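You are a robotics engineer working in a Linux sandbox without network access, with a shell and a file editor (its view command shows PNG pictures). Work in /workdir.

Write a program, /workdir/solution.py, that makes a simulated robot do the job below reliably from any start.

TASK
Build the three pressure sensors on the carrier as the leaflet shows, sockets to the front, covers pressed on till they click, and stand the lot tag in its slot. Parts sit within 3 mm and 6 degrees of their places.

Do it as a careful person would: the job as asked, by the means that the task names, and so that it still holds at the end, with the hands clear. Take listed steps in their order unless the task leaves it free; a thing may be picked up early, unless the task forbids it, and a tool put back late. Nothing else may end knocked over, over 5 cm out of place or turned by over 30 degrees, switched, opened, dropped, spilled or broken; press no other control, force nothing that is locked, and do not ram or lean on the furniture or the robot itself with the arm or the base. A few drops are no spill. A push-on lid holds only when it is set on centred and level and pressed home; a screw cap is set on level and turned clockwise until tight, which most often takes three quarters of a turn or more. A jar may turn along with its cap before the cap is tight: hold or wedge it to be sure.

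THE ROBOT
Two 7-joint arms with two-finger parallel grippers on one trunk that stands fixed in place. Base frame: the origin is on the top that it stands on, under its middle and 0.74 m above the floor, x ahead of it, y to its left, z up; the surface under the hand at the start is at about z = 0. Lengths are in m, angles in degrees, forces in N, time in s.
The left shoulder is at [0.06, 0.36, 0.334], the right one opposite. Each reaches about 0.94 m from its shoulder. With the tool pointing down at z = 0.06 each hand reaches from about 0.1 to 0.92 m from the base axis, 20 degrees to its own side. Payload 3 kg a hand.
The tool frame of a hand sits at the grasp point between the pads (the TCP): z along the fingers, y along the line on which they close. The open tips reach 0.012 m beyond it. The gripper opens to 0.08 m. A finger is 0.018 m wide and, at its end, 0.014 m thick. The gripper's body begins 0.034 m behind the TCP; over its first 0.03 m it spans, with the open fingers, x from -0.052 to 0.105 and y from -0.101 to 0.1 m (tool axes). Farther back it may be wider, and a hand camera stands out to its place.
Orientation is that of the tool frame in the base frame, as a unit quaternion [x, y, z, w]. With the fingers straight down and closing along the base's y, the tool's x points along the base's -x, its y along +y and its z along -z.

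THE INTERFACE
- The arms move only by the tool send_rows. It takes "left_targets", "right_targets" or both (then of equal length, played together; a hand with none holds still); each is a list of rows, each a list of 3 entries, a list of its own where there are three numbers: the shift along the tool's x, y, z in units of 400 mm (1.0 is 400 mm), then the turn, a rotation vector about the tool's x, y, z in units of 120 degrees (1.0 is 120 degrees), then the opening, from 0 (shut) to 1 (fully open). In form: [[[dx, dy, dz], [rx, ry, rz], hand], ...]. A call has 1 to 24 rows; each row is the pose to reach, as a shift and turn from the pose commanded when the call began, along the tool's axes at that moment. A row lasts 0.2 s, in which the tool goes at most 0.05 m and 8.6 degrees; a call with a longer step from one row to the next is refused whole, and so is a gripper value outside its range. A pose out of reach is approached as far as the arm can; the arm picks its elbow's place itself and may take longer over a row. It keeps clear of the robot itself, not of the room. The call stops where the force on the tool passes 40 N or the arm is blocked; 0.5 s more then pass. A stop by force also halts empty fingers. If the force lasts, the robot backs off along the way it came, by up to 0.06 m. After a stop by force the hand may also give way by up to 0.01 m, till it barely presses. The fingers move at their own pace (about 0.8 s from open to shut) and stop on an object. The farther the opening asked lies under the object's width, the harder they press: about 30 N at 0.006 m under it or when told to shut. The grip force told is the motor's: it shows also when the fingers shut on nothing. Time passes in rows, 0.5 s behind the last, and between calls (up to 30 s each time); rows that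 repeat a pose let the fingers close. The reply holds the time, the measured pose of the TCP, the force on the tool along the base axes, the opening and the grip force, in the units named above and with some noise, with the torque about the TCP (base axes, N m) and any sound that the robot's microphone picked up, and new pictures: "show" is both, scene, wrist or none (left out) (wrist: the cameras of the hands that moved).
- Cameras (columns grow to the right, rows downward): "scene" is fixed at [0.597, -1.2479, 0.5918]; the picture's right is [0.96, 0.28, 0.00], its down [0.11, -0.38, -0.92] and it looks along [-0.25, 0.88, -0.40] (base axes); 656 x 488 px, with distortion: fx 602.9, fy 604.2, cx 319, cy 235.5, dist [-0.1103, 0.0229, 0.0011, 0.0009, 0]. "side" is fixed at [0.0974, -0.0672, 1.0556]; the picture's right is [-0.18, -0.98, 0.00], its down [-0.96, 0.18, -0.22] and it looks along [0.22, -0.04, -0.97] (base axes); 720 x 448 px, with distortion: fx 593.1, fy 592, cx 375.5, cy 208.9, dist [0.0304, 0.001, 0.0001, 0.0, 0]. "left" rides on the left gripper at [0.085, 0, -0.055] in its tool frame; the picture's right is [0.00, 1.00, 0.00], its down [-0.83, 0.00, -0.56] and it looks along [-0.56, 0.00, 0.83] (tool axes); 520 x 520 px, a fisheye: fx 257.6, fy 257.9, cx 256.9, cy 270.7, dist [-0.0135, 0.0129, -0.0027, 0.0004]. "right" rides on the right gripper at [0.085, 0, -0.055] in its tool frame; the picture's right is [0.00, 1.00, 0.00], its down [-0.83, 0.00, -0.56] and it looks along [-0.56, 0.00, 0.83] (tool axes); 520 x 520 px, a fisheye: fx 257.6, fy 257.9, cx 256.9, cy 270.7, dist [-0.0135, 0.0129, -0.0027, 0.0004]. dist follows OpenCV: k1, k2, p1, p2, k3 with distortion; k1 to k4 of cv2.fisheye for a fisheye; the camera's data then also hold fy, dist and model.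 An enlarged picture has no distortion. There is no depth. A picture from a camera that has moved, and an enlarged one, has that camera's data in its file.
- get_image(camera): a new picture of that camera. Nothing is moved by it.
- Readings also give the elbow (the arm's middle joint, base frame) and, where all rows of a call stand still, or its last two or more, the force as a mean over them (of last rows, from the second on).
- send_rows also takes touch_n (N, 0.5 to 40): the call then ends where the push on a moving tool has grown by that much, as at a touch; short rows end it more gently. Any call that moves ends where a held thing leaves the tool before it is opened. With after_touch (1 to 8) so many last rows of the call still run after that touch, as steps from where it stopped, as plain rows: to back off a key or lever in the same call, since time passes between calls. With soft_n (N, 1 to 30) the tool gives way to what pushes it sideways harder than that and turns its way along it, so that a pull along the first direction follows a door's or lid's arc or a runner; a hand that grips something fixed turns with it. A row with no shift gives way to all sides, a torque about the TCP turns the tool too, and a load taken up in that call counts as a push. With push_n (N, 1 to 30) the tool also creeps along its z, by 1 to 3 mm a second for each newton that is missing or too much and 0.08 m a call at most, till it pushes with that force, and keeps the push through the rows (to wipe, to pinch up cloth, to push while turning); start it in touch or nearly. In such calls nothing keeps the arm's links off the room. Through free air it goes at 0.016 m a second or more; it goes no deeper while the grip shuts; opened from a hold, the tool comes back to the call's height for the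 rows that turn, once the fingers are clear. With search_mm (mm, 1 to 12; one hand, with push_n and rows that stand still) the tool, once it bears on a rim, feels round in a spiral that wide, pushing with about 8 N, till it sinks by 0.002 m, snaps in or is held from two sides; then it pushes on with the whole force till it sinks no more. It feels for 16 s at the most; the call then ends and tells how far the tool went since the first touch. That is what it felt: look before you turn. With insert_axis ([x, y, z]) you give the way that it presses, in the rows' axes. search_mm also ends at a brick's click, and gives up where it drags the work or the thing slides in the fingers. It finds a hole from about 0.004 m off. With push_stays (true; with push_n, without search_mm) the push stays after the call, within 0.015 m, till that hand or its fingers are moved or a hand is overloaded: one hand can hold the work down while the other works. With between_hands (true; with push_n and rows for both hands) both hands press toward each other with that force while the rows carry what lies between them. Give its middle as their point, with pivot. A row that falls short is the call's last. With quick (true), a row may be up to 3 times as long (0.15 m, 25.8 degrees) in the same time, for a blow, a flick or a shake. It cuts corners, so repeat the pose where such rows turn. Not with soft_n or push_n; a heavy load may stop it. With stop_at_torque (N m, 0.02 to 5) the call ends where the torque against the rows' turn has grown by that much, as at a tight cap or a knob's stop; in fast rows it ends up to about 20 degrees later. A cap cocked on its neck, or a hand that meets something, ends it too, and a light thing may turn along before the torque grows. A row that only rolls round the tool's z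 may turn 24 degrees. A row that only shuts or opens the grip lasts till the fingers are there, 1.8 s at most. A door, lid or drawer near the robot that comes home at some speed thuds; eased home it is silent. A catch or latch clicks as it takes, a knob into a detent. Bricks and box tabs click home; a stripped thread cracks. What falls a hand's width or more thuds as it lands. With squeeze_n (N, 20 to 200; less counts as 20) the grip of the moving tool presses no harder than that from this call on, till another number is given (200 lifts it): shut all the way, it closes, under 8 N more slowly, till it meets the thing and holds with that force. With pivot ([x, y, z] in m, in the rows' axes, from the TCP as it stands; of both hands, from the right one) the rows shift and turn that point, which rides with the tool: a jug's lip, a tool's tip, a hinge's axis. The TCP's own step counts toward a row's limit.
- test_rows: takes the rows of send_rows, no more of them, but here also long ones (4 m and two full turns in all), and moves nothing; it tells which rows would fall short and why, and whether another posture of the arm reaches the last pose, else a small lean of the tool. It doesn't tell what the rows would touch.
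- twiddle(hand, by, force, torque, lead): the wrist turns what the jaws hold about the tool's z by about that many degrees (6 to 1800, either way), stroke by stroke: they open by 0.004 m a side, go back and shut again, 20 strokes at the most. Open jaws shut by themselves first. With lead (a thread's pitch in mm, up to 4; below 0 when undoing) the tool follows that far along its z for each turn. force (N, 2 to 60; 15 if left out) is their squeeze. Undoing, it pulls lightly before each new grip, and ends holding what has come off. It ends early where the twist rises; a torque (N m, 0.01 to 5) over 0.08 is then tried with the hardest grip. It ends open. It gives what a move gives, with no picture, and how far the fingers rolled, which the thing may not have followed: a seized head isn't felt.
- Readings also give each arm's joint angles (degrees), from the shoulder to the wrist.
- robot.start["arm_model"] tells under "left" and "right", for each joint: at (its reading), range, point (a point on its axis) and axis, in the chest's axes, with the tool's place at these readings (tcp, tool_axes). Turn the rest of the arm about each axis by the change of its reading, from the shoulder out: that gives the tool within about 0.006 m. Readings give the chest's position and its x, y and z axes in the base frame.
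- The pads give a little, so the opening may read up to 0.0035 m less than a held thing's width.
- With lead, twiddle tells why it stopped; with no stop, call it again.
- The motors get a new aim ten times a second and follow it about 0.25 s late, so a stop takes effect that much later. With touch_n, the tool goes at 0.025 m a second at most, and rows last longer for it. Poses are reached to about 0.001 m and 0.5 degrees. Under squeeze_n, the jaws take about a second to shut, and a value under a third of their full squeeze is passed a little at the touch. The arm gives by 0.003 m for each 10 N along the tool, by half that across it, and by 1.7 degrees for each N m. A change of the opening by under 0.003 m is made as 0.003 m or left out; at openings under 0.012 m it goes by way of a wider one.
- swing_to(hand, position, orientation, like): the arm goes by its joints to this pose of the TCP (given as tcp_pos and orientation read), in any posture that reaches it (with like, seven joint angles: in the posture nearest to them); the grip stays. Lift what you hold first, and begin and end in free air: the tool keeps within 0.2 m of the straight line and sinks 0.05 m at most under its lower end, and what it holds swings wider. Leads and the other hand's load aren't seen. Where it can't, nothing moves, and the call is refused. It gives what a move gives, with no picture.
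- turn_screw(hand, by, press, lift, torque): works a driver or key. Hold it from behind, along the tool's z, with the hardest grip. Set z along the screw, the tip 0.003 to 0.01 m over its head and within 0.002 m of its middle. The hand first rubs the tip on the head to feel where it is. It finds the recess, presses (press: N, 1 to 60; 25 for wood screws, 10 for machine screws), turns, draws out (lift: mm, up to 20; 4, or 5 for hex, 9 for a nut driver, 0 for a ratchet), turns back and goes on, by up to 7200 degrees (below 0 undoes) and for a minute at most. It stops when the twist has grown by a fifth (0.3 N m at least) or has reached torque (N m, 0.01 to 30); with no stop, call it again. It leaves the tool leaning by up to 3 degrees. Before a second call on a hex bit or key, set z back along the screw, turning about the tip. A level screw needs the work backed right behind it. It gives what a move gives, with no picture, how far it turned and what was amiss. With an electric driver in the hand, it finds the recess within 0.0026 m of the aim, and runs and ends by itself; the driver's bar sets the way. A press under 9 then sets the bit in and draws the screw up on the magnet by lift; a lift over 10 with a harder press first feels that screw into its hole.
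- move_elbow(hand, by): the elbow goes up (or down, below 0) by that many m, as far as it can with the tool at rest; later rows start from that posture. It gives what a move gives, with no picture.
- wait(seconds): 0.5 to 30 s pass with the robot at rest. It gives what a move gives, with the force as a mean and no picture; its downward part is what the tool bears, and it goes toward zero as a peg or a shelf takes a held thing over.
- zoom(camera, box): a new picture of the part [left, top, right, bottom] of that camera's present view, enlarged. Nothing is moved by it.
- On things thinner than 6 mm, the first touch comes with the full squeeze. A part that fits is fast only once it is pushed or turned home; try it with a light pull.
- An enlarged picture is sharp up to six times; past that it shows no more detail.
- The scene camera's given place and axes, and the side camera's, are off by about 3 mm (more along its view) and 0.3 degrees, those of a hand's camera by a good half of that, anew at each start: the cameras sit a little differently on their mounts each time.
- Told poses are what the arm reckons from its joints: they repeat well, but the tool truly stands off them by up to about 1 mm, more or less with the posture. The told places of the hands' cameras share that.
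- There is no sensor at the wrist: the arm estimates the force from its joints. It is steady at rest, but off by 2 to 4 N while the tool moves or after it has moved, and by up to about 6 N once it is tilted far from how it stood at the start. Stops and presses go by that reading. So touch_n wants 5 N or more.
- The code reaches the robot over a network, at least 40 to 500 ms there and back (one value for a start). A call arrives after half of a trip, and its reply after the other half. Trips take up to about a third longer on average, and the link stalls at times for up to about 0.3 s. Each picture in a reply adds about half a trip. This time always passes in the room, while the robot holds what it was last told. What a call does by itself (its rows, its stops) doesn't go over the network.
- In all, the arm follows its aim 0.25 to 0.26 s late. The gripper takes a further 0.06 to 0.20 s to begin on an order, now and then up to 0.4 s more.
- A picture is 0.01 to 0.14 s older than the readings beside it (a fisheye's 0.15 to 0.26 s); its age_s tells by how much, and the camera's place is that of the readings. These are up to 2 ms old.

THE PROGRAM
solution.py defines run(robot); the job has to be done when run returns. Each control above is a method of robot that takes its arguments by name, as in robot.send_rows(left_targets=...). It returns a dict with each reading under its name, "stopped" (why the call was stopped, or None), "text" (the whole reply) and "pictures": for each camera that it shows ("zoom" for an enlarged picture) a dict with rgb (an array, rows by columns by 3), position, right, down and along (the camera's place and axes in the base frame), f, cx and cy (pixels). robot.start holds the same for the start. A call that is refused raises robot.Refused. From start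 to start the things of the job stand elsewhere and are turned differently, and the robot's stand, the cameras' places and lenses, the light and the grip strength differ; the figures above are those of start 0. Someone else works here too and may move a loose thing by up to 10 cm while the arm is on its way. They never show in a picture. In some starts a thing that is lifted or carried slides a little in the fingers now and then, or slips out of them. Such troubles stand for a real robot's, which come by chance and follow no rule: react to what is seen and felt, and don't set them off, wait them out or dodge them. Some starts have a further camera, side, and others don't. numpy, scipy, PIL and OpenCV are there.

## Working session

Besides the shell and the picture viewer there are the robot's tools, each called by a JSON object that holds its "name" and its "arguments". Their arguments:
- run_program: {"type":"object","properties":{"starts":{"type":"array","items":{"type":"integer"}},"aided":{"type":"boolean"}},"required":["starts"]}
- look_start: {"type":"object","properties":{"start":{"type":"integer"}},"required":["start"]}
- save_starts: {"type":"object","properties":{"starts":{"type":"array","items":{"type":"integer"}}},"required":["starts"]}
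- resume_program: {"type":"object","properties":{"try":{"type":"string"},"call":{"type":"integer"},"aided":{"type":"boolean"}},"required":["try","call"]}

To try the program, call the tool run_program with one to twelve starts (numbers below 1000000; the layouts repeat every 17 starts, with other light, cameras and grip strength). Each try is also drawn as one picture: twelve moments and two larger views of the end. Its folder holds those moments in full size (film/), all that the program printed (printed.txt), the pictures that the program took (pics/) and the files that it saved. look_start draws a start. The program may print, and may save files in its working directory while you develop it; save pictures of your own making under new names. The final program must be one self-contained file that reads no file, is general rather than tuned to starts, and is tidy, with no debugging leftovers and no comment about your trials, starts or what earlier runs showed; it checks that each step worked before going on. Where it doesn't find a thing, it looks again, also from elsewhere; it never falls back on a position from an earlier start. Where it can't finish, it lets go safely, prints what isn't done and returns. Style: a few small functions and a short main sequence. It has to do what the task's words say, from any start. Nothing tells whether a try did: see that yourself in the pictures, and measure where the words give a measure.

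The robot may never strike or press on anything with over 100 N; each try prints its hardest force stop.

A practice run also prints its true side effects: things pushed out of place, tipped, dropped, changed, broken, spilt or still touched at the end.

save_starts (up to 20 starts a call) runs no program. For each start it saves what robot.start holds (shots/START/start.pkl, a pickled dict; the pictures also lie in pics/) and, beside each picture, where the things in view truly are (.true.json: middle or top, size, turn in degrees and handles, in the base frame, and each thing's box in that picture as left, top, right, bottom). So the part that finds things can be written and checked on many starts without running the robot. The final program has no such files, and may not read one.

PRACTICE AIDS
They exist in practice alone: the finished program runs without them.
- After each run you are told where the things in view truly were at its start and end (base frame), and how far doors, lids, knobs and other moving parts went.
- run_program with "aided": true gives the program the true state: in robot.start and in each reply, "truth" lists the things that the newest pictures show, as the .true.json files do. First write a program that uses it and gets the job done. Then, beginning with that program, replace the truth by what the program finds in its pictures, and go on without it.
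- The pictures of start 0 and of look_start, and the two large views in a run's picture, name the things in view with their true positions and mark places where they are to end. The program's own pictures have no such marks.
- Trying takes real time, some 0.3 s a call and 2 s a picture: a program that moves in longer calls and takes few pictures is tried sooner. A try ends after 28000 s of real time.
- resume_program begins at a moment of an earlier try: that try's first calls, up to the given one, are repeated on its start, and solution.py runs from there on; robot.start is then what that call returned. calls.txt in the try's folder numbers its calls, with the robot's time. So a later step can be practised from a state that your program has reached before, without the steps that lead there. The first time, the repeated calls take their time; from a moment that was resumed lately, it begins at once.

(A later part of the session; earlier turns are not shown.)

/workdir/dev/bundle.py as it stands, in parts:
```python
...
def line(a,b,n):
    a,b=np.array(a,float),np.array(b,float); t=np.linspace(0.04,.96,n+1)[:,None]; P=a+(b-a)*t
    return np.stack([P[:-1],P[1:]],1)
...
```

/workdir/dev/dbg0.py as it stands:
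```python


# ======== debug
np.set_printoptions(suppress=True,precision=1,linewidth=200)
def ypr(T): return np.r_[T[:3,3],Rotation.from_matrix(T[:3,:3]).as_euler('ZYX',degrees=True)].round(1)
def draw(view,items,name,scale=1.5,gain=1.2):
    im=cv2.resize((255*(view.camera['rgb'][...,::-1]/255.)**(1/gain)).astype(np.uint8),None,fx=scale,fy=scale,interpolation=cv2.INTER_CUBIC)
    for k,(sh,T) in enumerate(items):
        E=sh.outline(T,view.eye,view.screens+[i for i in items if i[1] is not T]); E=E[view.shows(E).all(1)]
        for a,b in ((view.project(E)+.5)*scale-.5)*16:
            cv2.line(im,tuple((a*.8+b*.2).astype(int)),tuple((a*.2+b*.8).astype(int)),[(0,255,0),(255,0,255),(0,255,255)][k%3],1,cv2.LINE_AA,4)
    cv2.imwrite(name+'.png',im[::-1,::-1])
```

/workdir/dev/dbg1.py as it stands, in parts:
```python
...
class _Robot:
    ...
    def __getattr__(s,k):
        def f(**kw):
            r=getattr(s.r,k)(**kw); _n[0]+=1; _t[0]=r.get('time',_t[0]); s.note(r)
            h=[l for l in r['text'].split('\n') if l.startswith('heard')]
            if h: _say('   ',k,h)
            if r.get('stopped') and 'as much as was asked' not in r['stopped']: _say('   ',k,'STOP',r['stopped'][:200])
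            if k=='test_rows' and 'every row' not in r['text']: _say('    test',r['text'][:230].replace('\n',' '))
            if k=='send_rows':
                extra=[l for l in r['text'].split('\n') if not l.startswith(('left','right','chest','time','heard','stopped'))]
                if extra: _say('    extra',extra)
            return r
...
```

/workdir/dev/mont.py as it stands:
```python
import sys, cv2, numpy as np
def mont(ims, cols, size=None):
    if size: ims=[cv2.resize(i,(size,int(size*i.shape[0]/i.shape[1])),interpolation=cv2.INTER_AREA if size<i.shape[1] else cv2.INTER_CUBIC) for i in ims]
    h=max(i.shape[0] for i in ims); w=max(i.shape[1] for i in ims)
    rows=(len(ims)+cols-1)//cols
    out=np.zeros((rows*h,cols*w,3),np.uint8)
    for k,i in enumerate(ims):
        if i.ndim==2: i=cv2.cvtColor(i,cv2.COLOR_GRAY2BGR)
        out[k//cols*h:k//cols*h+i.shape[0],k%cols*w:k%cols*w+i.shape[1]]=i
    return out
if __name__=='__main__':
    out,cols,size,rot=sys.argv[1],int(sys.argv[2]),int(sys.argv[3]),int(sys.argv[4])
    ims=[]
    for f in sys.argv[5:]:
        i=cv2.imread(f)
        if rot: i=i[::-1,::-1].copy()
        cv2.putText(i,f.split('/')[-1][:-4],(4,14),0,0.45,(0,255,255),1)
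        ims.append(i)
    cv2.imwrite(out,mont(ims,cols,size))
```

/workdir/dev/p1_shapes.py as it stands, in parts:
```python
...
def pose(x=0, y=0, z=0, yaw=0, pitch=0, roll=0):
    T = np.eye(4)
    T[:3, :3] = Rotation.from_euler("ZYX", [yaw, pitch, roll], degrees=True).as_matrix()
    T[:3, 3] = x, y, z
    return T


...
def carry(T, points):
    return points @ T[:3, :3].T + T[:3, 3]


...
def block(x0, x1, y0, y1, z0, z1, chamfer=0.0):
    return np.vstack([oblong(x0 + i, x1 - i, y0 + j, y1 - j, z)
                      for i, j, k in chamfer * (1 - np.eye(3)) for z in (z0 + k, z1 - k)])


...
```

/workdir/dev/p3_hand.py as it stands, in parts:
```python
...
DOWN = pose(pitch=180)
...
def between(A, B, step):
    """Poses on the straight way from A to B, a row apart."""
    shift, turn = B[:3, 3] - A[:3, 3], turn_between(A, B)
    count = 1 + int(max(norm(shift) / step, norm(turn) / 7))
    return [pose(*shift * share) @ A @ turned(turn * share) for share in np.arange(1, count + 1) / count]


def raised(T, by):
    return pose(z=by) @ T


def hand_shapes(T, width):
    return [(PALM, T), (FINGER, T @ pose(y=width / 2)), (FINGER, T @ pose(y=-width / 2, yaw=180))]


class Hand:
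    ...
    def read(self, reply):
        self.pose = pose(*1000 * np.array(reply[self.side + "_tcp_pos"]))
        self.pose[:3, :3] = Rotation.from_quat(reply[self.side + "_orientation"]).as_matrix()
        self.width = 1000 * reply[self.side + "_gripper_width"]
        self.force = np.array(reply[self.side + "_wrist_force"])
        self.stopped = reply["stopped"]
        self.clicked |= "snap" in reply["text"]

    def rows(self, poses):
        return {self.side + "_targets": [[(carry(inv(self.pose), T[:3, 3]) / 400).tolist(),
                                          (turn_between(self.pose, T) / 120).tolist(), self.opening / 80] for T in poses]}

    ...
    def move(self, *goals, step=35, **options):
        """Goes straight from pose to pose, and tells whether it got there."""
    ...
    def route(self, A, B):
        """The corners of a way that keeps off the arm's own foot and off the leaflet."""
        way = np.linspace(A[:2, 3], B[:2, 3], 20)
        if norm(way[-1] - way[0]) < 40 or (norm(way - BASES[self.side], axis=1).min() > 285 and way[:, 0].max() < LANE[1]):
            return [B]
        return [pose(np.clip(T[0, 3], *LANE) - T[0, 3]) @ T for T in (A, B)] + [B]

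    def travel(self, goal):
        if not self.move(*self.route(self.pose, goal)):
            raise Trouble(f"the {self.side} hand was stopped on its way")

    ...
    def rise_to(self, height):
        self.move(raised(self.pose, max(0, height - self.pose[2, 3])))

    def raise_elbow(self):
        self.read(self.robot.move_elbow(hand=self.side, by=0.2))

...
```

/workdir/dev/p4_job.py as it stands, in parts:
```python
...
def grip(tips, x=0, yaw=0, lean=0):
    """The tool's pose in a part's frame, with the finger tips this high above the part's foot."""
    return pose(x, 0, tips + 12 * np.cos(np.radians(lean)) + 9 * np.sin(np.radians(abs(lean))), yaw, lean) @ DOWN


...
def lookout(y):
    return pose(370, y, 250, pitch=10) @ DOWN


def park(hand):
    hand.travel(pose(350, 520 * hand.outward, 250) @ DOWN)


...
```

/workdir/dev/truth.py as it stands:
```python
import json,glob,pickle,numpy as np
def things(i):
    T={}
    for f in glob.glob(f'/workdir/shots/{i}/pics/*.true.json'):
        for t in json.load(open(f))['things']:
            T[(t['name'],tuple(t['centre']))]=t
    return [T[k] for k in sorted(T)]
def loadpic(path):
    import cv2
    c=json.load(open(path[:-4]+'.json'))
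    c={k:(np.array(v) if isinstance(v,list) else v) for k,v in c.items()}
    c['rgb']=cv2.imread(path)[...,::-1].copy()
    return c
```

```bash
cd /workdir; grep '^R' runs/017_start2/printed.txt; grep -n -B3 -A3 'fingers met' runs/016_start4/log.txt | cut -c1-200 | head -30; ls runs/016_start4/film
```

```text
R -30 120 25:J44/B54 35:B34/J38 45:B30/B13 55:ok/ok 65:ok/ok
R -30 130 25:J32/B43 35:B34/J28 45:B25/B11 55:ok/ok 65:ok/ok
R -30 137 25:J22/B35 35:B35/J20 45:ok/ok 55:ok/ok 65:ok/ok
R -30 145 25:J17/B26 35:B35/J11 45:ok/ok 55:ok/ok 65:ok/ok
R -30 160 25:B45/B8 35:ok/ok 45:ok/ok 55:ok/ok 65:ok/ok
R -30 180 25:ok/ok 35:ok/ok 45:ok/ok 55:ok/ok 65:ok/ok
R 0 120 25:B47/B52 35:B9/J34 45:B30/B16 55:ok/ok 65:ok/ok
R 0 130 25:B38/B41 35:B35/J25 45:B28/B5 55:ok/ok 65:ok/ok
R 0 137 25:B30/B35 35:B34/J18 45:ok/ok 55:ok/ok 65:ok/ok
R 0 145 25:J23/J50 35:B35/J10 45:ok/ok 55:ok/ok 65:ok/ok
R 0 160 25:B7/B11 35:ok/ok 45:ok/ok 55:ok/ok 65:ok/ok
R 0 180 25:ok/ok 35:ok/ok 45:ok/ok 55:ok/ok 65:ok/ok
R 30 120 25:J45/J82 35:B35/J40 45:B30/B20 55:ok/ok 65:ok/ok
R 30 130 25:J38/B50 35:B35/J29 45:B28/B10 55:ok/ok 65:ok/ok
R 30 137 25:J28/B43 35:B34/J22 45:B25/B12 55:ok/ok 65:ok/ok
R 30 145 25:J18/B33 35:B34/J12 45:ok/ok 55:ok/ok 65:ok/ok
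R 30 160 25:B45/B17 35:ok/ok 45:ok/ok 55:ok/ok 65:ok/ok
R 30 180 25:ok/ok 35:ok/ok 45:ok/ok 55:ok/ok 65:ok/ok
91-162s c129     test right hand would fall short: row 3, 4, 5 (row 3: the arm would meet the robot's body; short by 0.048 m and 0.0 degrees; no clear posture reaches the last pose from here; it does 
92-162s c130  grip cell of the white housing [ 0.   0.  16.3  0.  45.   0. ] tool [ 195.5 -278.8   22.3    0.5   45.    -0. ] 38
93-172s c133  find cell of the white housing [ 192.1 -277.     6.     0.6   -0.    -0. ] 0.93 | est-true [0.1 0.  0.5] yaw 4.0 tilt 0
94:177s c135   ! take the fingers met something on their way down
95-177s c135  took cell of the white housing w 37.8 None
96-182s c140  find cell of the white housing [ 192.3 -276.8    6.     8.8   -0.     0. ] 0.93 | est-true [0.3 0.2 0.5] yaw 4.0 tilt 0
97-183s c142     test right hand would fall short: row 1, 2, 3, 4 (row 1: the arm would meet the robot's body; short by 0.014 m and 81.0 degrees; another posture of the arm reaches the last pose)
--
124-183s c169     test right hand would fall short: row 1, 2, 3 (row 1: the arm would meet the robot's body; short by 0.005 m and 31.0 degrees; no clear posture reaches the last pose from here)
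125-183s c170  grip cell of the white housing [ 0.   0.  16.3  0.  45.   0. ] tool [ 192.3 -276.8   22.3    8.8   45.     0. ] 38
126-190s c173  find cell of the white housing [ 192.3 -277.1    6.    18.2   -0.     0. ] 0.9 | est-true [ 0.3 -0.1  0.5] yaw 4.0 tilt 0
127:194s c175   ! take the fingers met something on their way down
128-194s c175  took cell of the white housing w 37.4 None
129-199s c180  find cell of the white housing [ 192.1 -277.4    6.    28.3   -0.    -0. ] 0.91 | est-true [ 0.1 -0.4  0.5] yaw 4.0 tilt 0
130-200s c182     test right hand would fall short: row 1, 2, 3, 4 (row 1: the arm would meet the robot's body; short by 0.013 m and 78.0 degrees; another posture of the arm reaches the last pose)
00_0s.png
01_16s.png
02_48s.png
03_70s.png
04_90s.png
05_114s.png
06_135s.png
07_171s.png
08_200s.png
09_236s.png
10_292s.png
11_332s.png
```

```bash
cd /workdir; cat > dev/e12.py <<'E'

def run(robot):
    robot.start['pictures']={'left':None,'right':None}
    right = Hand(robot, "right")
    print(ypr(right.pose@DOWN), right.force)
    def probe(h,by,step=2):
        r=robot.send_rows(**h.rows(between(h.pose,raised(h.pose,-by),step)[:24]),touch_n=8); h.read(r)
        print(ypr(h.pose@DOWN), h.force, h.stopped)
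    probe(right,45,5)
    r=robot.get_image(camera='right'); r=robot.get_image(camera='scene')
    right.rise_to(100)
    for lean in (45,55,65,75):
        right.travel(pose(330,-560,100,-30,lean)@DOWN)
        right.move(pose(330,-560,55,-30,lean)@DOWN)
        probe(right,46)
        print(lean,'model gaps',[round(carry(T,s.corners)[:,2].min(),1) for s,T in hand_shapes(right.pose,right.width)])
        right.rise_to(100)
E
cat > dev/exp.sh <<'E'
#!/bin/bash
cd /workdir/dev; cat p1_shapes.py p2_vision.py p3_hand.py p4_job.py dbg0.py $1 > ../solution.py; cd /tmp && python3 -c "
import runpy; runpy.run_path('/workdir/solution.py')"
E
chmod +x dev/exp.sh; dev/exp.sh e12.py
```

```text
(no output)
```

{"name": "resume_program", "arguments": {"try": "016_start4", "call": 134, "aided": true}}

```text
start 4: the program ran to its end; ended at 212 s after 20 calls; force stops 0; side effects: none; picture: runs/018_start4/film.png
truly, at the start (base frame, m): lot tag middle [0.344, -0.337, 0.027], turned -86.0 degrees; white sensor housing middle [0.173, 0.226, 0.014], turned -94.0 degrees; pressure cell middle [0.192, -0.277, 0.01], turned -86.0 degrees; red sensor board middle [0.282, -0.415, 0.02], turned -86.0 degrees; black sensor housing middle [0.256, 0.395, 0.014], turned -124.0 degrees; pressure cell middle [0.197, -0.347, 0.01], turned -86.0 degrees; green sensor board middle [0.272, -0.267, 0.02], turned -86.0 degrees; blue sensor housing middle [0.139, 0.119, 0.014], turned -60.0 degrees; pressure cell middle [0.201, -0.416, 0.01], turned -86.0 degrees; yellow sensor board middle [0.277, -0.341, 0.02], turned -86.0 degrees; white sensor cover middle [0.509, 0.303, 0.005], turned -70.0 degrees; black sensor cover middle [0.419, 0.163, 0.005], turned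 -61.0 degrees; blue sensor cover middle [0.402, 0.327, 0.005], turned -58.0 degrees; leaflet middle [0.629, -0.037, 0.133], turned -93.0 degrees; sensor parts holder middle [0.254, -0.343, 0.008], turned -86.0 degrees
truly, at the end (base frame, m): lot tag middle [0.344, -0.337, 0.027], turned -86.0 degrees; white sensor housing middle [0.278, 0.085, 0.022], turned -90.0 degrees; pressure cell middle [0.192, -0.277, 0.01], turned -86.0 degrees; red sensor board middle [0.282, -0.415, 0.02], turned -86.0 degrees; black sensor housing middle [0.278, -0.005, 0.022], turned -90.0 degrees; pressure cell middle [0.197, -0.347, 0.01], turned -86.0 degrees; green sensor board middle [0.273, -0.267, 0.02], turned -86.0 degrees; blue sensor housing middle [0.278, -0.095, 0.022], turned -90.0 degrees; pressure cell middle [0.201, -0.416, 0.01], turned -86.0 degrees; yellow sensor board middle [0.277, -0.341, 0.02], turned -86.0 degrees; white sensor cover middle [0.509, 0.303, 0.005], turned -70.0 degrees; black sensor cover middle [0.419, 0.163, 0.005], turned -61.0 degrees; blue sensor cover middle [0.402, 0.327, 0.005], turned -58.0 degrees; sensor parts holder middle [0.254, -0.343, 0.008], turned -86.0 degrees
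[ 192.5 -277.    67.2    0.8   44.9   -0.2] [-0.5  2.9 -2.9]
[ 192.1 -276.9   26.6    0.8   44.8   -0.2] [ 0.5  1.1 -2.6] stopped in row 10 (right hand): the force on the tool changed by as much as was asked; the commanded pose now lies on the row's line, as far along as the tool got
[ 330.5 -559.3   14.8  -29.5   45.2    0.3] [-0.8  4.  -0.8] stopped in row 24 (right hand): the force on the tool changed by as much as was asked; the commanded pose now lies on the row's line, as far along as the tool got
45 model gaps [np.float64(23.5), np.float64(0.0), np.float64(-0.2)]
[ 329.8 -560.    16.6  -29.9   54.9   -0.3] [-2.2  0.8 -1.2] stopped in row 23 (right hand): the force on the tool changed by as much as was asked; the commanded pose now lies on the row's line, as far along as the tool got
55 model gaps [np.float64(18.4), np.float64(2.2), np.float64(2.4)]
[ 330.8 -560.4   27.5  -29.8   64.5   -0. ] [-3.2  2.7 -1.9] stopped in row 17 (right hand): the force on the tool changed by as much as was asked; the commanded pose now lies on the row's line, as far along as the tool got
65 model gaps [np.float64(22.2), np.float64(14.2), np.float64(14.2)]
[ 330.  -559.1   38.7  -30.    74.9   -0.1] [-1.9  1.5 -1. ] stopped in row 11 (right hand): the force on the tool changed by as much as was asked; the commanded pose now lies on the row's line, as far along as the tool got
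75 model gaps [np.float64(16.4), np.float64(26.9), np.float64(26.9)]
```

```bash
cd /workdir; ls runs/018_start4/pics runs/018_start4/film; python3 - <<'E'
import cv2,glob,sys
sys.path.insert(0,'dev')
from mont import mont
f=sorted(glob.glob('runs/018_start4/pics/*scene.png'))[-1]
a=cv2.imread(f); print(a.shape)
b=cv2.imread('start0/pics/000_scene.png'); c=cv2.imread('start0/pics/000_side.png')
cv2.imwrite('v/a.png',mont([a,b,c],2,800))
E
```

```text
runs/018_start4/film:
00_0s.png
01_16s.png
02_36s.png
03_58s.png
04_77s.png
05_90s.png
06_107s.png
07_120s.png
08_145s.png
09_171s.png
10_189s.png
11_212s.png

runs/018_start4/pics:
161_right.json
161_right.png
162_scene.json
162_scene.png
(488, 656, 3)
```

View /workdir/v/a.png

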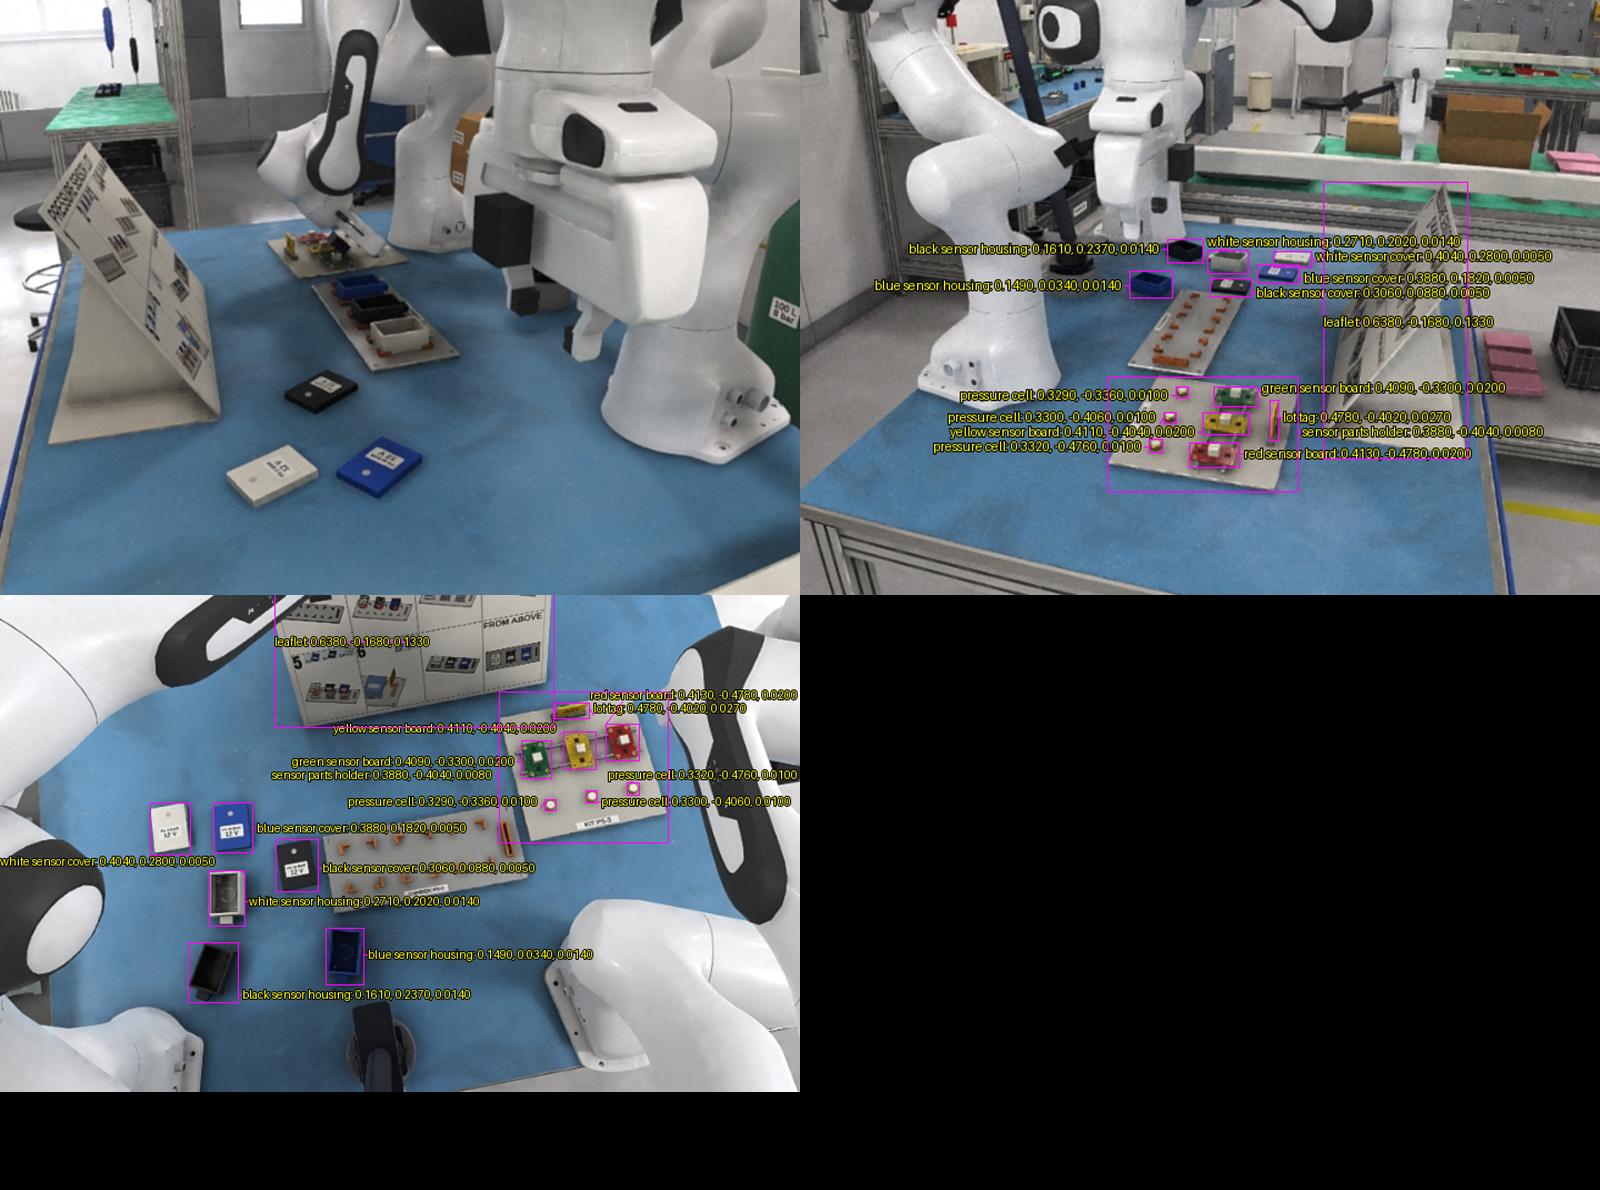

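```bash
cd /workdir; cat > /tmp/o.py <<'E'
import sys; sys.path.insert(0,'/workdir/dev')
from off import *
def ov(path,T,box,name):
    p=loadpic(path); A=np.array([p[k] for k in ('right','down','along')])
    K=np.array([[p['f'],0,p['cx']],[0,p.get('fy',p['f']),p['cy']],[0,0,1]])
    im=cv2.resize(p['rgb'][...,::-1],None,fx=3,fy=3,interpolation=cv2.INTER_CUBIC)
    for b,col in box:
        P=(carry(T,b)-p['position']*1000)@A.T
        uv=cv2.projectPoints(P,np.zeros(3),np.zeros(3),K,p['dist'])[0][:,0]
        uv=((uv+.5)*3).astype(int)
        for i in range(len(b)):
            for j in range(i):
                if (abs(b[i]-b[j])>1e-6).sum()==1: cv2.line(im,tuple(uv[i]),tuple(uv[j]),col,1)
    c=uv.mean(0).astype(int); 
    return im[max(0,c[1]-330):c[1]+330,max(0,c[0]-400):c[0]+400]
B=[(np.unique(block(65,105,-20,20,-78,-40),axis=0),(255,0,255)),(np.unique(block(-52.4,-29,-21,21,-88,-45.7),axis=0),(0,255,0))]
a=ov('runs/018_start4/pics/162_scene.png',pose(350,520,250,pitch=180),B,'a')
b=ov('shots/0/pics/000_scene.png',pose(328.5,-479.4,334.6,pitch=180),B,'b')
cv2.imwrite('v/a.png',mont([a,b],2))
E
python3 /tmp/o.py
```

```text
(no output)
```

View /workdir/v/a.png

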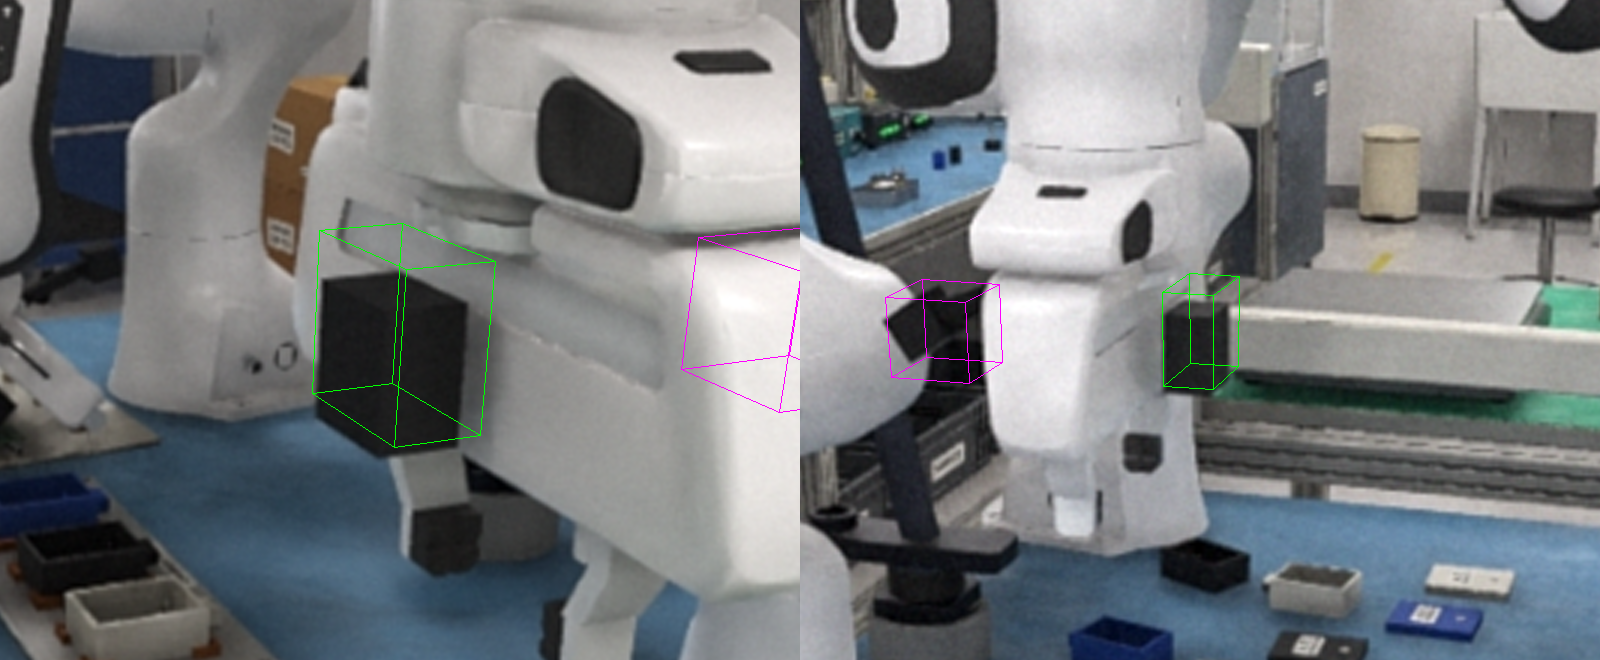

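```bash
cd /workdir; cat > dev/e11.py <<'E'

def run(robot):
    import re
    left, right = Hand(robot, "left"), Hand(robot, "right")
    def why(h,poses):
        t=robot.test_rows(**h.rows(poses))['text']
        if 'every row' in t: return 'ok'
        m=re.search(r'short by ([\d.]+) m',t)
        return ('B' if 'body' in t else 'J' if 'joint' in t else 'O' if 'other' in t.split(';')[0] else '?')+str(int(1000*float(m.group(1))))+('*' if 'another posture' in t else '')
    for h in (left,right): h.rise_to(350)
    park(left); right.travel(lookout(-370)); right.raise_elbow()
    for az in (-15,15):
      for r in (125,131,137,143):
        for lean in (42,45,48):
          out=[]
          for off in (-40,-30,-20,-10,0,10,20,30,40):
            T=pose(60,-360,6,az)@pose(r,yaw=off)@grip(2,lean=lean)
            out.append(f'{off}:'+why(right,[*right.route(right.pose,raised(T,30)),T]))
          print('R',az,r,lean,*out)
    for r in (135,160,190,220):
        for lean in (-15,0,15):
          out=[]
          for yaw in (0,45,90,135,179,-135,-90,-45):
            T=pose(60,-360,6,10)@pose(r,pitch=lean)@pose(yaw=yaw)@grip(4)
            out.append(f'{yaw}:'+why(right,[T]))
          print('P',r,lean,*out)
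    park(right)
    left.travel(pose(370,0,250)@DOWN); left.raise_elbow()
    for az in (-30,-10,10,30):
      for r in (125,140):
        for lean in (25,35):
            out=[]
            for yaw in (0,20,40,60,80,100):
                T=pose(60,-360,6,az)@pose(r); T=pose(*T[:3,3],yaw)@grip(2,lean=lean)
                out.append(f'{yaw}:'+why(left,[pose(330-T[0,3],-100-T[1,3],60)@T,raised(T,50),T]))
            print('L',az,r,lean,*out)
E
dev/exp.sh e11.py
```

```text
(no output)
```

{"name": "run_program", "arguments": {"starts": [2], "aided": true}}

```text
start 2: the program ran to its end; ended at 87 s after 416 calls; force stops 0; side effects: none; picture: runs/019_start2/film.png
truly, at the start (base frame, m): lot tag middle [0.341, -0.326, 0.027], turned -89.0 degrees; white sensor housing middle [0.211, 0.295, 0.014], turned -100.0 degrees; pressure cell middle [0.192, -0.258, 0.01], turned -89.0 degrees; red sensor board middle [0.275, -0.401, 0.02], turned -89.0 degrees; black sensor housing middle [0.212, 0.382, 0.014], turned -115.0 degrees; pressure cell middle [0.193, -0.328, 0.01], turned -89.0 degrees; green sensor board middle [0.273, -0.253, 0.02], turned -89.0 degrees; blue sensor housing middle [0.201, 0.206, 0.014], turned -116.0 degrees; pressure cell middle [0.194, -0.398, 0.01], turned -89.0 degrees; yellow sensor board middle [0.274, -0.327, 0.02], turned -89.0 degrees; white sensor cover middle [0.516, 0.383, 0.005], turned -94.0 degrees; black sensor cover middle [0.407, 0.154, 0.005], turned -82.0 degrees; blue sensor cover middle [0.4, 0.257, 0.005], turned -115.0 degrees; leaflet middle [0.588, 0.029, 0.133], turned -88.0 degrees; sensor parts holder middle [0.251, -0.327, 0.008], turned -89.0 degrees
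truly, at the end (base frame, m): lot tag middle [0.341, -0.326, 0.027], turned -89.0 degrees; white sensor housing middle [0.211, 0.295, 0.014], turned -100.0 degrees; pressure cell middle [0.192, -0.258, 0.01], turned -89.0 degrees; red sensor board middle [0.275, -0.401, 0.02], turned -89.0 degrees; black sensor housing middle [0.212, 0.382, 0.014], turned -115.0 degrees; pressure cell middle [0.193, -0.328, 0.01], turned -89.0 degrees; green sensor board middle [0.273, -0.253, 0.02], turned -89.0 degrees; blue sensor housing middle [0.201, 0.206, 0.014], turned -116.0 degrees; pressure cell middle [0.194, -0.398, 0.01], turned -89.0 degrees; yellow sensor board middle [0.274, -0.327, 0.02], turned -89.0 degrees; white sensor cover middle [0.516, 0.383, 0.005], turned -94.0 degrees; black sensor cover middle [0.407, 0.154, 0.005], turned -82.0 degrees; blue sensor cover middle [0.4, 0.257, 0.005], turned -115.0 degrees; leaflet middle [0.588, 0.029, 0.133], turned -88.0 degrees; sensor parts holder middle [0.251, -0.327, 0.008], turned -89.0 degrees
10:B28 20:B29 30:B15 40:B24
R 15 131 42 -40:J11 -30:J5 -20:J5 -10:B4 0:B30 10:B4 20:B5 30:J8 40:B17
R 15 131 45 -40:B11 -30:B29 -20:B29 -10:B29 0:B29 10:B29 20:B29 30:B8 40:B17
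R 15 131 48 -40:B11 -30:B27 -20:B26 -10:B25 0:ok 10:B26 20:B26 30:B8 40:B17
R 15 137 42 -40:J5 -30:B30 -20:B30 -10:B30 0:B30 10:B30 20:B30 30:B30 40:J10
R 15 137 45 -40:B5* -30:B26 -20:B27 -10:ok 0:ok 10:B26 20:B27 30:ok 40:B10*
R 15 137 48 -40:B5* -30:ok -20:ok -10:ok 0:ok 10:ok 20:ok 30:ok 40:B10*
R 15 143 42 -40:ok -30:ok -20:B27* -10:ok 0:ok 10:ok 20:ok 30:ok 40:B4*
R 15 143 45 -40:ok -30:ok -20:ok -10:ok 0:ok 10:ok 20:ok 30:ok 40:B4*
R 15 143 48 -40:ok -30:ok -20:ok -10:ok 0:ok 10:ok 20:ok 30:ok 40:B4*
P 135 -15 0:B205 45:B207 90:B204 135:B201 179:B189 -135:B196 -90:B201 -45:B204
P 135 0 0:B183 45:B183 90:B183 135:B182 179:B177 -135:B179 -90:B182 -45:B182
P 135 15 0:B145 45:B142 90:B150 135:B137 179:B154 -135:B150 -90:B148 -45:B146
P 160 -15 0:J188 45:B189 90:B189 135:B186 179:B171 -135:B178 -90:B183 -45:B187
P 160 0 0:B162 45:B162 90:B166 135:B164 179:B157* -135:B159 -90:B161 -45:B160
P 160 15 0:B105 45:B102* 90:B99 135:B92* 179:B115* -135:B112* -90:B110 -45:B108*
P 190 -15 0:B167 45:B169 90:B170 135:B168 179:B150 -135:B157 -90:J161 -45:B164
P 190 0 0:B131 45:B131* 90:B131 135:B131* 179:B129* -135:B130* -90:B130 -45:B131*
P 190 15 0:ok 45:ok 90:ok 135:ok 179:J15* -135:ok -90:ok -45:ok
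P 220 -15 0:B144 45:B154* 90:B153 135:B150* 179:B129* -135:B134* -90:B138 -45:B141*
P 220 0 0:B73* 45:B75* 90:B77* 135:B79* 179:B85* -135:B80* -90:B78* -45:B76*
P 220 15 0:ok 45:ok 90:ok 135:ok 179:J14* -135:ok -90:ok -45:ok
L -30 125 25 0:O68 20:O68 40:O78 60:O113 80:O168 100:O203
L -30 125 35 0:O50 20:B51 40:O82 60:B102 80:B134 100:O155
L -30 140 25 0:O64 20:B34 40:O68 60:O112 80:O168 100:O202
L -30 140 35 0:O57 20:B31 40:O64 60:B91 80:B123 100:B151
L -10 125 25 0:O34 20:O34 40:B45 60:O68 80:O122 100:O159
L -10 125 35 0:O3 20:B14 40:O43 60:B57 80:B84 100:O114
L -10 140 25 0:B46 20:B46 40:O23 60:O56 80:O123 100:O154
L -10 140 35 0:O6 20:B36 40:O20 60:B45 80:B76 100:B105
L 10 125 25 0:O23 20:O23 40:O23 60:O34 80:O90 100:O121
L 10 125 35 0:B36 20:B36 40:B12 60:B35 80:B58 100:O80
L 10 140 25 0:B46 20:B46 40:B46 60:O21 80:O76 100:O111
L 10 140 35 0:B36 20:B35 40:B35 60:B23 80:B38 100:O68
L 30 125 25 0:O11 20:O20 40:O21 60:O9 80:O43 100:O90
L 30 125 35 0:B12 20:B36 40:B36 60:B11 80:B32 100:O57
L 30 140 25 0:B46 20:B46 40:B46 60:B46 80:O48 100:O77
L 30 140 35 0:B35 20:B35 40:B35 60:B35 80:B23 100:O42
```

```bash
cd /workdir; head -30 runs/019_start2/printed.txt
```

```text
R -15 125 42 -40:J18 -30:J11 -20:J8 -10:J7 0:J5 10:J8 20:J8 30:J11 40:J17
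R -15 125 45 -40:B15 -30:B4 -20:B30 -10:B29 0:B29 10:B29 20:B30 30:B9 40:B17
R -15 125 48 -40:B16 -30:B4 -20:B28 -10:B26 0:B26 10:B28 20:B28 30:B9 40:B19
R -15 131 42 -40:J11 -30:J5 -20:B30 -10:B30 0:B30 10:B30 20:B30 30:J5 40:B11
R -15 131 45 -40:B8 -30:B29 -20:B29 -10:B27 0:B27 10:B29 20:B29 30:B4 40:B11*
R -15 131 48 -40:B8* -30:ok -20:ok -10:ok 0:ok 10:ok 20:ok 30:B4* 40:B13*
R -15 137 42 -40:J4* -30:B29 -20:B30 -10:B29 0:B29 10:B30 20:B30 30:B27 40:J6*
R -15 137 45 -40:ok -30:ok -20:ok -10:ok 0:ok 10:ok 20:ok 30:ok 40:B6*
R -15 137 48 -40:ok -30:ok -20:ok -10:ok 0:ok 10:ok 20:ok 30:ok 40:B6*
R -15 143 42 -40:ok -30:ok -20:ok -10:ok 0:ok 10:ok 20:ok 30:ok 40:ok
R -15 143 45 -40:ok -30:ok -20:ok -10:ok 0:ok 10:ok 20:ok 30:ok 40:ok
R -15 143 48 -40:ok -30:ok -20:ok -10:ok 0:ok 10:ok 20:ok 30:ok 40:ok
R 15 125 42 -40:J16 -30:J11 -20:J11 -10:J9 0:J9 10:J11 20:J11 30:B15 40:B24
R 15 125 45 -40:B16 -30:B7 -20:B30 -10:B30 0:B30 10:B30 20:B30 30:B15 40:B24
R 15 125 48 -40:B16 -30:B7 -20:B28 -10:B28 0:B28 10:B28 20:B29 30:B15 40:B24
R 15 131 42 -40:J11 -30:J5 -20:J5 -10:B4 0:B30 10:B4 20:B5 30:J8 40:B17
R 15 131 45 -40:B11 -30:B29 -20:B29 -10:B29 0:B29 10:B29 20:B29 30:B8 40:B17
R 15 131 48 -40:B11 -30:B27 -20:B26 -10:B25 0:ok 10:B26 20:B26 30:B8 40:B17
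R 15 137 42 -40:J5 -30:B30 -20:B30 -10:B30 0:B30 10:B30 20:B30 30:B30 40:J10
R 15 137 45 -40:B5* -30:B26 -20:B27 -10:ok 0:ok 10:B26 20:B27 30:ok 40:B10*
R 15 137 48 -40:B5* -30:ok -20:ok -10:ok 0:ok 10:ok 20:ok 30:ok 40:B10*
R 15 143 42 -40:ok -30:ok -20:B27* -10:ok 0:ok 10:ok 20:ok 30:ok 40:B4*
R 15 143 45 -40:ok -30:ok -20:ok -10:ok 0:ok 10:ok 20:ok 30:ok 40:B4*
R 15 143 48 -40:ok -30:ok -20:ok -10:ok 0:ok 10:ok 20:ok 30:ok 40:B4*
P 135 -15 0:B205 45:B207 90:B204 135:B201 179:B189 -135:B196 -90:B201 -45:B204
P 135 0 0:B183 45:B183 90:B183 135:B182 179:B177 -135:B179 -90:B182 -45:B182
P 135 15 0:B145 45:B142 90:B150 135:B137 179:B154 -135:B150 -90:B148 -45:B146
P 160 -15 0:J188 45:B189 90:B189 135:B186 179:B171 -135:B178 -90:B183 -45:B187
P 160 0 0:B162 45:B162 90:B166 135:B164 179:B157* -135:B159 -90:B161 -45:B160
P 160 15 0:B105 45:B102* 90:B99 135:B92* 179:B115* -135:B112* -90:B110 -45:B108*
```

```bash
cd /workdir; grep -v '    test ' runs/016_start3/log.txt | cut -c1-220 | sed -n '14,80p'; cat runs/016_start3/printed.txt; ls runs/016_start3/pics | tail -12
```

```text
17s c11  find white housing [183.1 250.7  -0.   -0.3  -0.    0. ] 0.76 | est-true [ 3.1 -1.3 -0. ] yaw 0.0 tilt 0
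17s c11  find white housing [182.6 250.4  -0.   -0.1  -0.   -0. ] 0.73 | est-true [ 2.6 -1.6 -0. ] yaw 0.0 tilt 0
17s c11  find black housing [269.8 397.4  -0.  -25.2  -0.   -0. ] 0.71 | est-true [ 3.5 -1.6 -0. ] yaw -25.0 tilt 0
17s c11  find black housing [268.6 397.5   0.  -26.7  -0.   -0. ] 0.62 | est-true [ 2.3 -1.3 -0. ] yaw -25.0 tilt 0
17s c11  find blue housing [307.1 222.6  -0.    8.4   0.    0. ] 0.73 | est-true [ 3.2 -1.4 -0. ] yaw 9.0 tilt 0
17s c11  find blue housing [306.2 218.1   6.    8.6   0.   -0. ] 0.48 | est-true [ 2.3 -6.   6. ] yaw 9.0 tilt 0
17s c11  find red board [ 346.1 -404.7   13.    18.6    0.     0. ] 0.81 | est-true [ 1.1 -0.7 -0.2] yaw 18.0 tilt 0
17s c11  find red board [ 348.2 -405.3   13.    18.2   -0.     0. ] 0.74 | est-true [ 3.2 -1.3 -0.2] yaw 18.0 tilt 0
17s c11  find green board [ 299.6 -264.3   13.    18.3   -0.    -0. ] 0.85 | est-true [ 0.6 -0.3 -0.2] yaw 18.0 tilt 0
17s c11  find green board [ 302.  -265.    13.    18.3    0.     0. ] 0.69 | est-true [ 3.  -1.  -0.2] yaw 18.0 tilt 0
17s c11  find yellow board [ 322.9 -334.5   13.    18.4    0.    -0. ] 0.57 | est-true [ 0.9 -0.5 -0.1] yaw 18.0 tilt 0
17s c11  find yellow board [ 325.1 -335.4   13.    18.6   -0.    -0. ] 0.65 | est-true [ 3.1 -1.4 -0.2] yaw 18.0 tilt 0
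17s c11  find lot tag [ 387.5 -312.9    6.    18.5   -0.    -0. ] 0.68 | est-true [ 1.4  0.1 -0. ] yaw 18.0 tilt 0
17s c11  find lot tag [ 385.7 -310.7    6.    21.     0.     0. ] 0.65 | est-true [-0.3  2.3  0. ] yaw 18.0 tilt 0
17s c11  find cell of the white housing [ 224.4 -293.6    6.    -0.5   -0.    -0. ] 0.8 | est-true [ 1.4 -0.6  0.5] yaw 18.0 tilt 0
17s c11  find cell of the white housing [ 248.8 -358.5    6.    -1.1   -0.     0. ] 0.83 | est-true [3.8 1.5 0.5] yaw 18.0 tilt 0
17s c11  find cell of the black housing [ 224.4 -293.6    6.    -0.5   -0.    -0. ] 0.8 | est-true [ 1.4 -0.6  0.5] yaw 18.0 tilt 0
17s c11  find cell of the black housing [ 270.9 -424.6    6.    -0.4   -0.     0. ] 0.82 | est-true [3.9 1.4 0.5] yaw 18.0 tilt 0
17s c11  find cell of the blue housing [ 224.4 -293.6    6.    -0.5   -0.    -0. ] 0.8 | est-true [ 1.4 -0.6  0.5] yaw 18.0 tilt 0
17s c11  find cell of the blue housing [ 227.  -293.     6.     0.1    0.    -0. ] 0.59 | est-true [4.  0.1 0.5] yaw 18.0 tilt 0
32s c12     extra ['head pan, tilt: [2.7, 64.1]']
34s c13     extra ['head pan, tilt: [2.7, 64.1]']
39s c16     extra ['head pan, tilt: [2.7, 64.1]']
40s c18 cal left [ 1.8  1.3 -0.1] [286.1  -5.    0.   -0.    0.    0.1]
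46s c19     extra ['head pan, tilt: [2.7, 64.1]']
50s c20     extra ['head pan, tilt: [2.7, 64.1]']
55s c23     extra ['head pan, tilt: [2.7, 64.1]']
57s c25 cal right [-0.1  0.4 -0.1] [285.6  -4.    0.   -0.    0.1   0. ]
62s c26     extra ['head pan, tilt: [2.7, 64.1]']
63s c31  grip white housing [21.  0. 25.  0. 35.  0.] tool [204.1 250.6  25.   -0.3  35.    0. ] 68
69s c32     extra ['head pan, tilt: [2.7, 64.1]']
70s c34  find white housing [181.2 252.2   0.   -0.2  -0.   -0. ] 0.93 | est-true [ 1.2  0.2 -0. ] yaw 0.0 tilt 0
72s c35     extra ['head pan, tilt: [2.7, 64.1]']
75s c36     extra ['head pan, tilt: [2.7, 64.1]']
77s c37     extra ['head pan, tilt: [2.7, 64.1]']
78s c38     extra ['head pan, tilt: [2.7, 64.1]']
78s c38  took white housing w 48.0 [ -2.9   0.  -32.4   0.1 -35.2  -0.1]
79s c39     extra ['head pan, tilt: [2.7, 64.1]']
82s c40     extra ['head pan, tilt: [2.7, 64.1]']
84s c42  load [ -3.1   0.1 -32.5   0.3 -35.2  -0.2] 0.94 w 48.0 | est-true [1.2 0.5 0.3] yaw 0.0 tilt 0
84s c42  host [286.2  -4.4   0.7  -0.2   0.1   0.1] 0.84
85s c43     extra ['head pan, tilt: [2.7, 64.1]']
88s c44     extra ['head pan, tilt: [2.7, 64.1]']
90s c45     extra ['head pan, tilt: [2.7, 64.1]']
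90s c45  lower True [-0.1 -0.4 -0.9  0.1 -0.1 -0. ] F [ 0.1 -1.2 -0.2] True
92s c46     extra ['head pan, tilt: [2.7, 64.1]']
93s c47     extra ['head pan, tilt: [2.7, 64.1]']
94s c49  host [286.3  -5.   -0.4  -0.    0.1   0. ] 0.92
94s c49  SEATED white housing [ 0.3  0.4  0.2 -0.1 -0.1  0.1] 0.97 | est-true [ 1.7  0.3 -0.1] yaw 0.0 tilt 0
96s c52  grip black housing [21.   0.  23.9  0.  15.   0. ] tool [288.8 388.4  23.9 -25.2  15.   -0. ] 68
103s c53     extra ['head pan, tilt: [2.7, 64.1]']
104s c55  find black housing [268.  399.1  -0.  -25.5  -0.    0. ] 0.9 | est-true [ 1.7  0.1 -0. ] yaw -25.0 tilt 0
106s c56     extra ['head pan, tilt: [2.7, 64.1]']
109s c57     extra ['head pan, tilt: [2.7, 64.1]']
110s c58     extra ['head pan, tilt: [2.7, 64.1]']
112s c59     extra ['head pan, tilt: [2.7, 64.1]']
112s c59  took black housing w 47.5 [-13.6   0.  -28.1   0.  -15.    0.2]
113s c60     extra ['head pan, tilt: [2.7, 64.1]']
115s c61     send_rows STOP stopped in row 7 (left hand): the held thing left the tool; the commanded pose is now the measured one
115s c61     extra ['head pan, tilt: [2.7, 64.1]']
117s c63     extra ['head pan, tilt: [2.7, 64.1]']
119s c64     extra ['head pan, tilt: [2.7, 64.1]']
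120s c66  find black housing [340.2 318.    6.  -21.8   0.    0. ] 0.49 | est-true [ 0.7 -1.4  6. ] yaw -22.0 tilt 0
123s c68  grip black housing [ 0.  0. 23.  0. -0.  0.] tool [340.2 318.   29.  -21.8   0.    0. ] 68
125s c69     extra ['head pan, tilt: [2.7, 64.1]']
127s c71  find black housing [341.1 319.5  -0.1 -22.    0.   -0. ] 0.84 | est-true [ 1.6  0.1 -0.1] yaw -22.0 tilt 0
128s c72     extra ['head pan, tilt: [2.7, 64.1]']
black housing: the left hand was stopped on its way
cell of the white housing: there is no room to set it down
cell of the white housing: there is no room to set it down
cell of the white housing: there is no room to set it down
cell of the white housing: there is no room to set it down
cell of the white housing: there is no room to set it down
cell of the white housing: there is no room to set it down
the cell of the white housing could not be put in
Not done: cell of the white housing, cell of the black housing, cell of the blue housing, red board, green board, yellow board, white cover, black cover, blue cover, lot tag
167_right.json
167_right.png
172_right.json
172_right.png
178_right.json
178_right.png
183_right.json
183_right.png
188_right.json
188_right.png
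194_right.json
194_right.png
```

```bash
cd /workdir; cat > /tmp/l.py <<'E'
import sys; sys.path.insert(0,'/workdir/dev')
import truth, numpy as np
for s in range(17):
    T=truth.things(s); out=[]
    for t in T:
        k=t['name'].split()[-1]
        if k in('housing','cover','leaflet'):
            c=np.array(t['centre'])*1000; d=c[:2]-(60,360)
            out.append(f"{k[0]}({c[0]:.0f},{c[1]:.0f}"+(f" r{np.hypot(*d):.0f} o{(t['yaw']+90-np.degrees(np.arctan2(d[1],d[0]))):.0f}" if np.hypot(*d)<260 else '')+")")
    print(s,*sorted(out))
E
python3 /tmp/l.py
```

```text
0 c(306,88) c(388,182) c(404,280) h(149,34) h(161,237 r159 o23) h(271,202) l(638,-168)
1 c(375,249) c(384,349) c(446,443) h(193,242 r178 o62) h(209,456 r177 o1) h(271,340 r212 o-4) l(571,155)
2 c(400,257) c(407,154) c(516,383) h(201,206 r209 o22) h(211,295 r164 o13) h(212,382 r154 o-33) l(588,29)
3 c(403,184) c(468,390) c(483,287) h(173,252 r156 o44) h(260,402 r204 o-37) h(297,223) l(558,2)
4 c(402,327) c(419,163) c(509,303) h(139,119 r254 o102) h(173,226 r175 o46) h(256,395 r199 o-44) l(629,-37)
5 c(324,109) c(384,185) c(496,228) h(152,1) h(161,210 r181 o43) h(282,274 r238 o-16) l(642,-91)
6 c(369,439) c(411,168) c(479,306) h(206,420 r158 o-20) h(243,207 r239 o29) h(250,311 r196 o27) l(574,-119)
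7 c(320,434) c(322,527) c(380,311) h(184,530 r210 o-45) h(190,405 r138 o-31) h(276,301 r224 o34) l(583,201)
8 c(334,435) c(394,205) c(431,289) h(206,402 r152 o-43) h(261,297 r211 o5) h(284,192) l(605,92)
9 c(382,358) c(423,131) c(500,320) h(199,295 r153 o37) h(223,427 r176 o-29) h(253,221 r238 o36) l(636,12)
10 c(305,531) c(428,299) c(437,403) h(184,531 r211 o-56) h(199,419 r151 o-32) h(292,329 r234 o-24) l(617,125)
11 c(304,350 r244 o-3) c(387,177) c(397,81) h(153,227 r162 o27) h(211,104) h(267,212 r254 o61) l(622,-234)
12 c(398,403) c(420,297) c(422,499) h(138,177 r199 o53) h(248,409 r194 o-10) h(287,521) l(615,36)
13 c(449,472) c(488,309) c(502,204) h(208,364 r148 o-14) h(238,278 r196 o18) h(293,457 r252 o-38) l(587,-51)
14 c(361,460) c(438,297) c(515,440) h(142,489 r153 o-49) h(195,412 r145 o-15) h(260,341 r201 o8) l(623,113)
15 c(402,529) c(412,240) c(433,377) h(238,407 r184 o-35) h(246,295 r197 o11) h(262,499 r245 o-57) l(593,157)
16 c(365,309) c(373,172) c(397,57) h(155,225 r165 o56) h(239,315 r185 o-24) h(246,125) l(607,-8)
```

```bash
cd /workdir; sed -i "s/('left','right','chest','time','heard','stopped')/('left','right','chest','time','heard','stopped','head')/" dev/dbg1.py; ls runs/016_start3/pics | tr '\n' ' ' | cut -c1-1500; python3 dev/mont.py v/a.png 3 520 1 runs/016_start3/pics/{167,194}_right.png runs/016_start3/pics/065_left.png 2>&1 | tail -1
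```

```text
000_left.json 000_left.png 000_right.json 000_right.png 000_scene.json 000_scene.png 000_side.json 000_side.png 006_right.json 006_right.png 010_left.json 010_left.png 014_left.json 014_left.png 019_left.json 019_left.png 023_left.json 023_left.png 029_right.json 029_right.png 033_right.json 033_right.png 044_left.json 044_left.png 054_zoom.json 054_zoom.png 063_zoom.json 063_zoom.png 070_left.json 070_left.png 083_left.json 083_left.png 089_left.json 089_left.png 099_zoom.json 099_zoom.png 107_zoom.json 107_zoom.png 113_left.json 113_left.png 122_zoom.json 122_zoom.png 130_zoom.json 130_zoom.png 159_right.json 159_right.png 167_right.json 167_right.png 172_right.json 172_right.png 178_right.json 178_right.png 183_right.json 183_right.png 188_right.json 188_right.png 194_right.json 194_right.png 
TypeError: 'NoneType' object is not subscriptable
```

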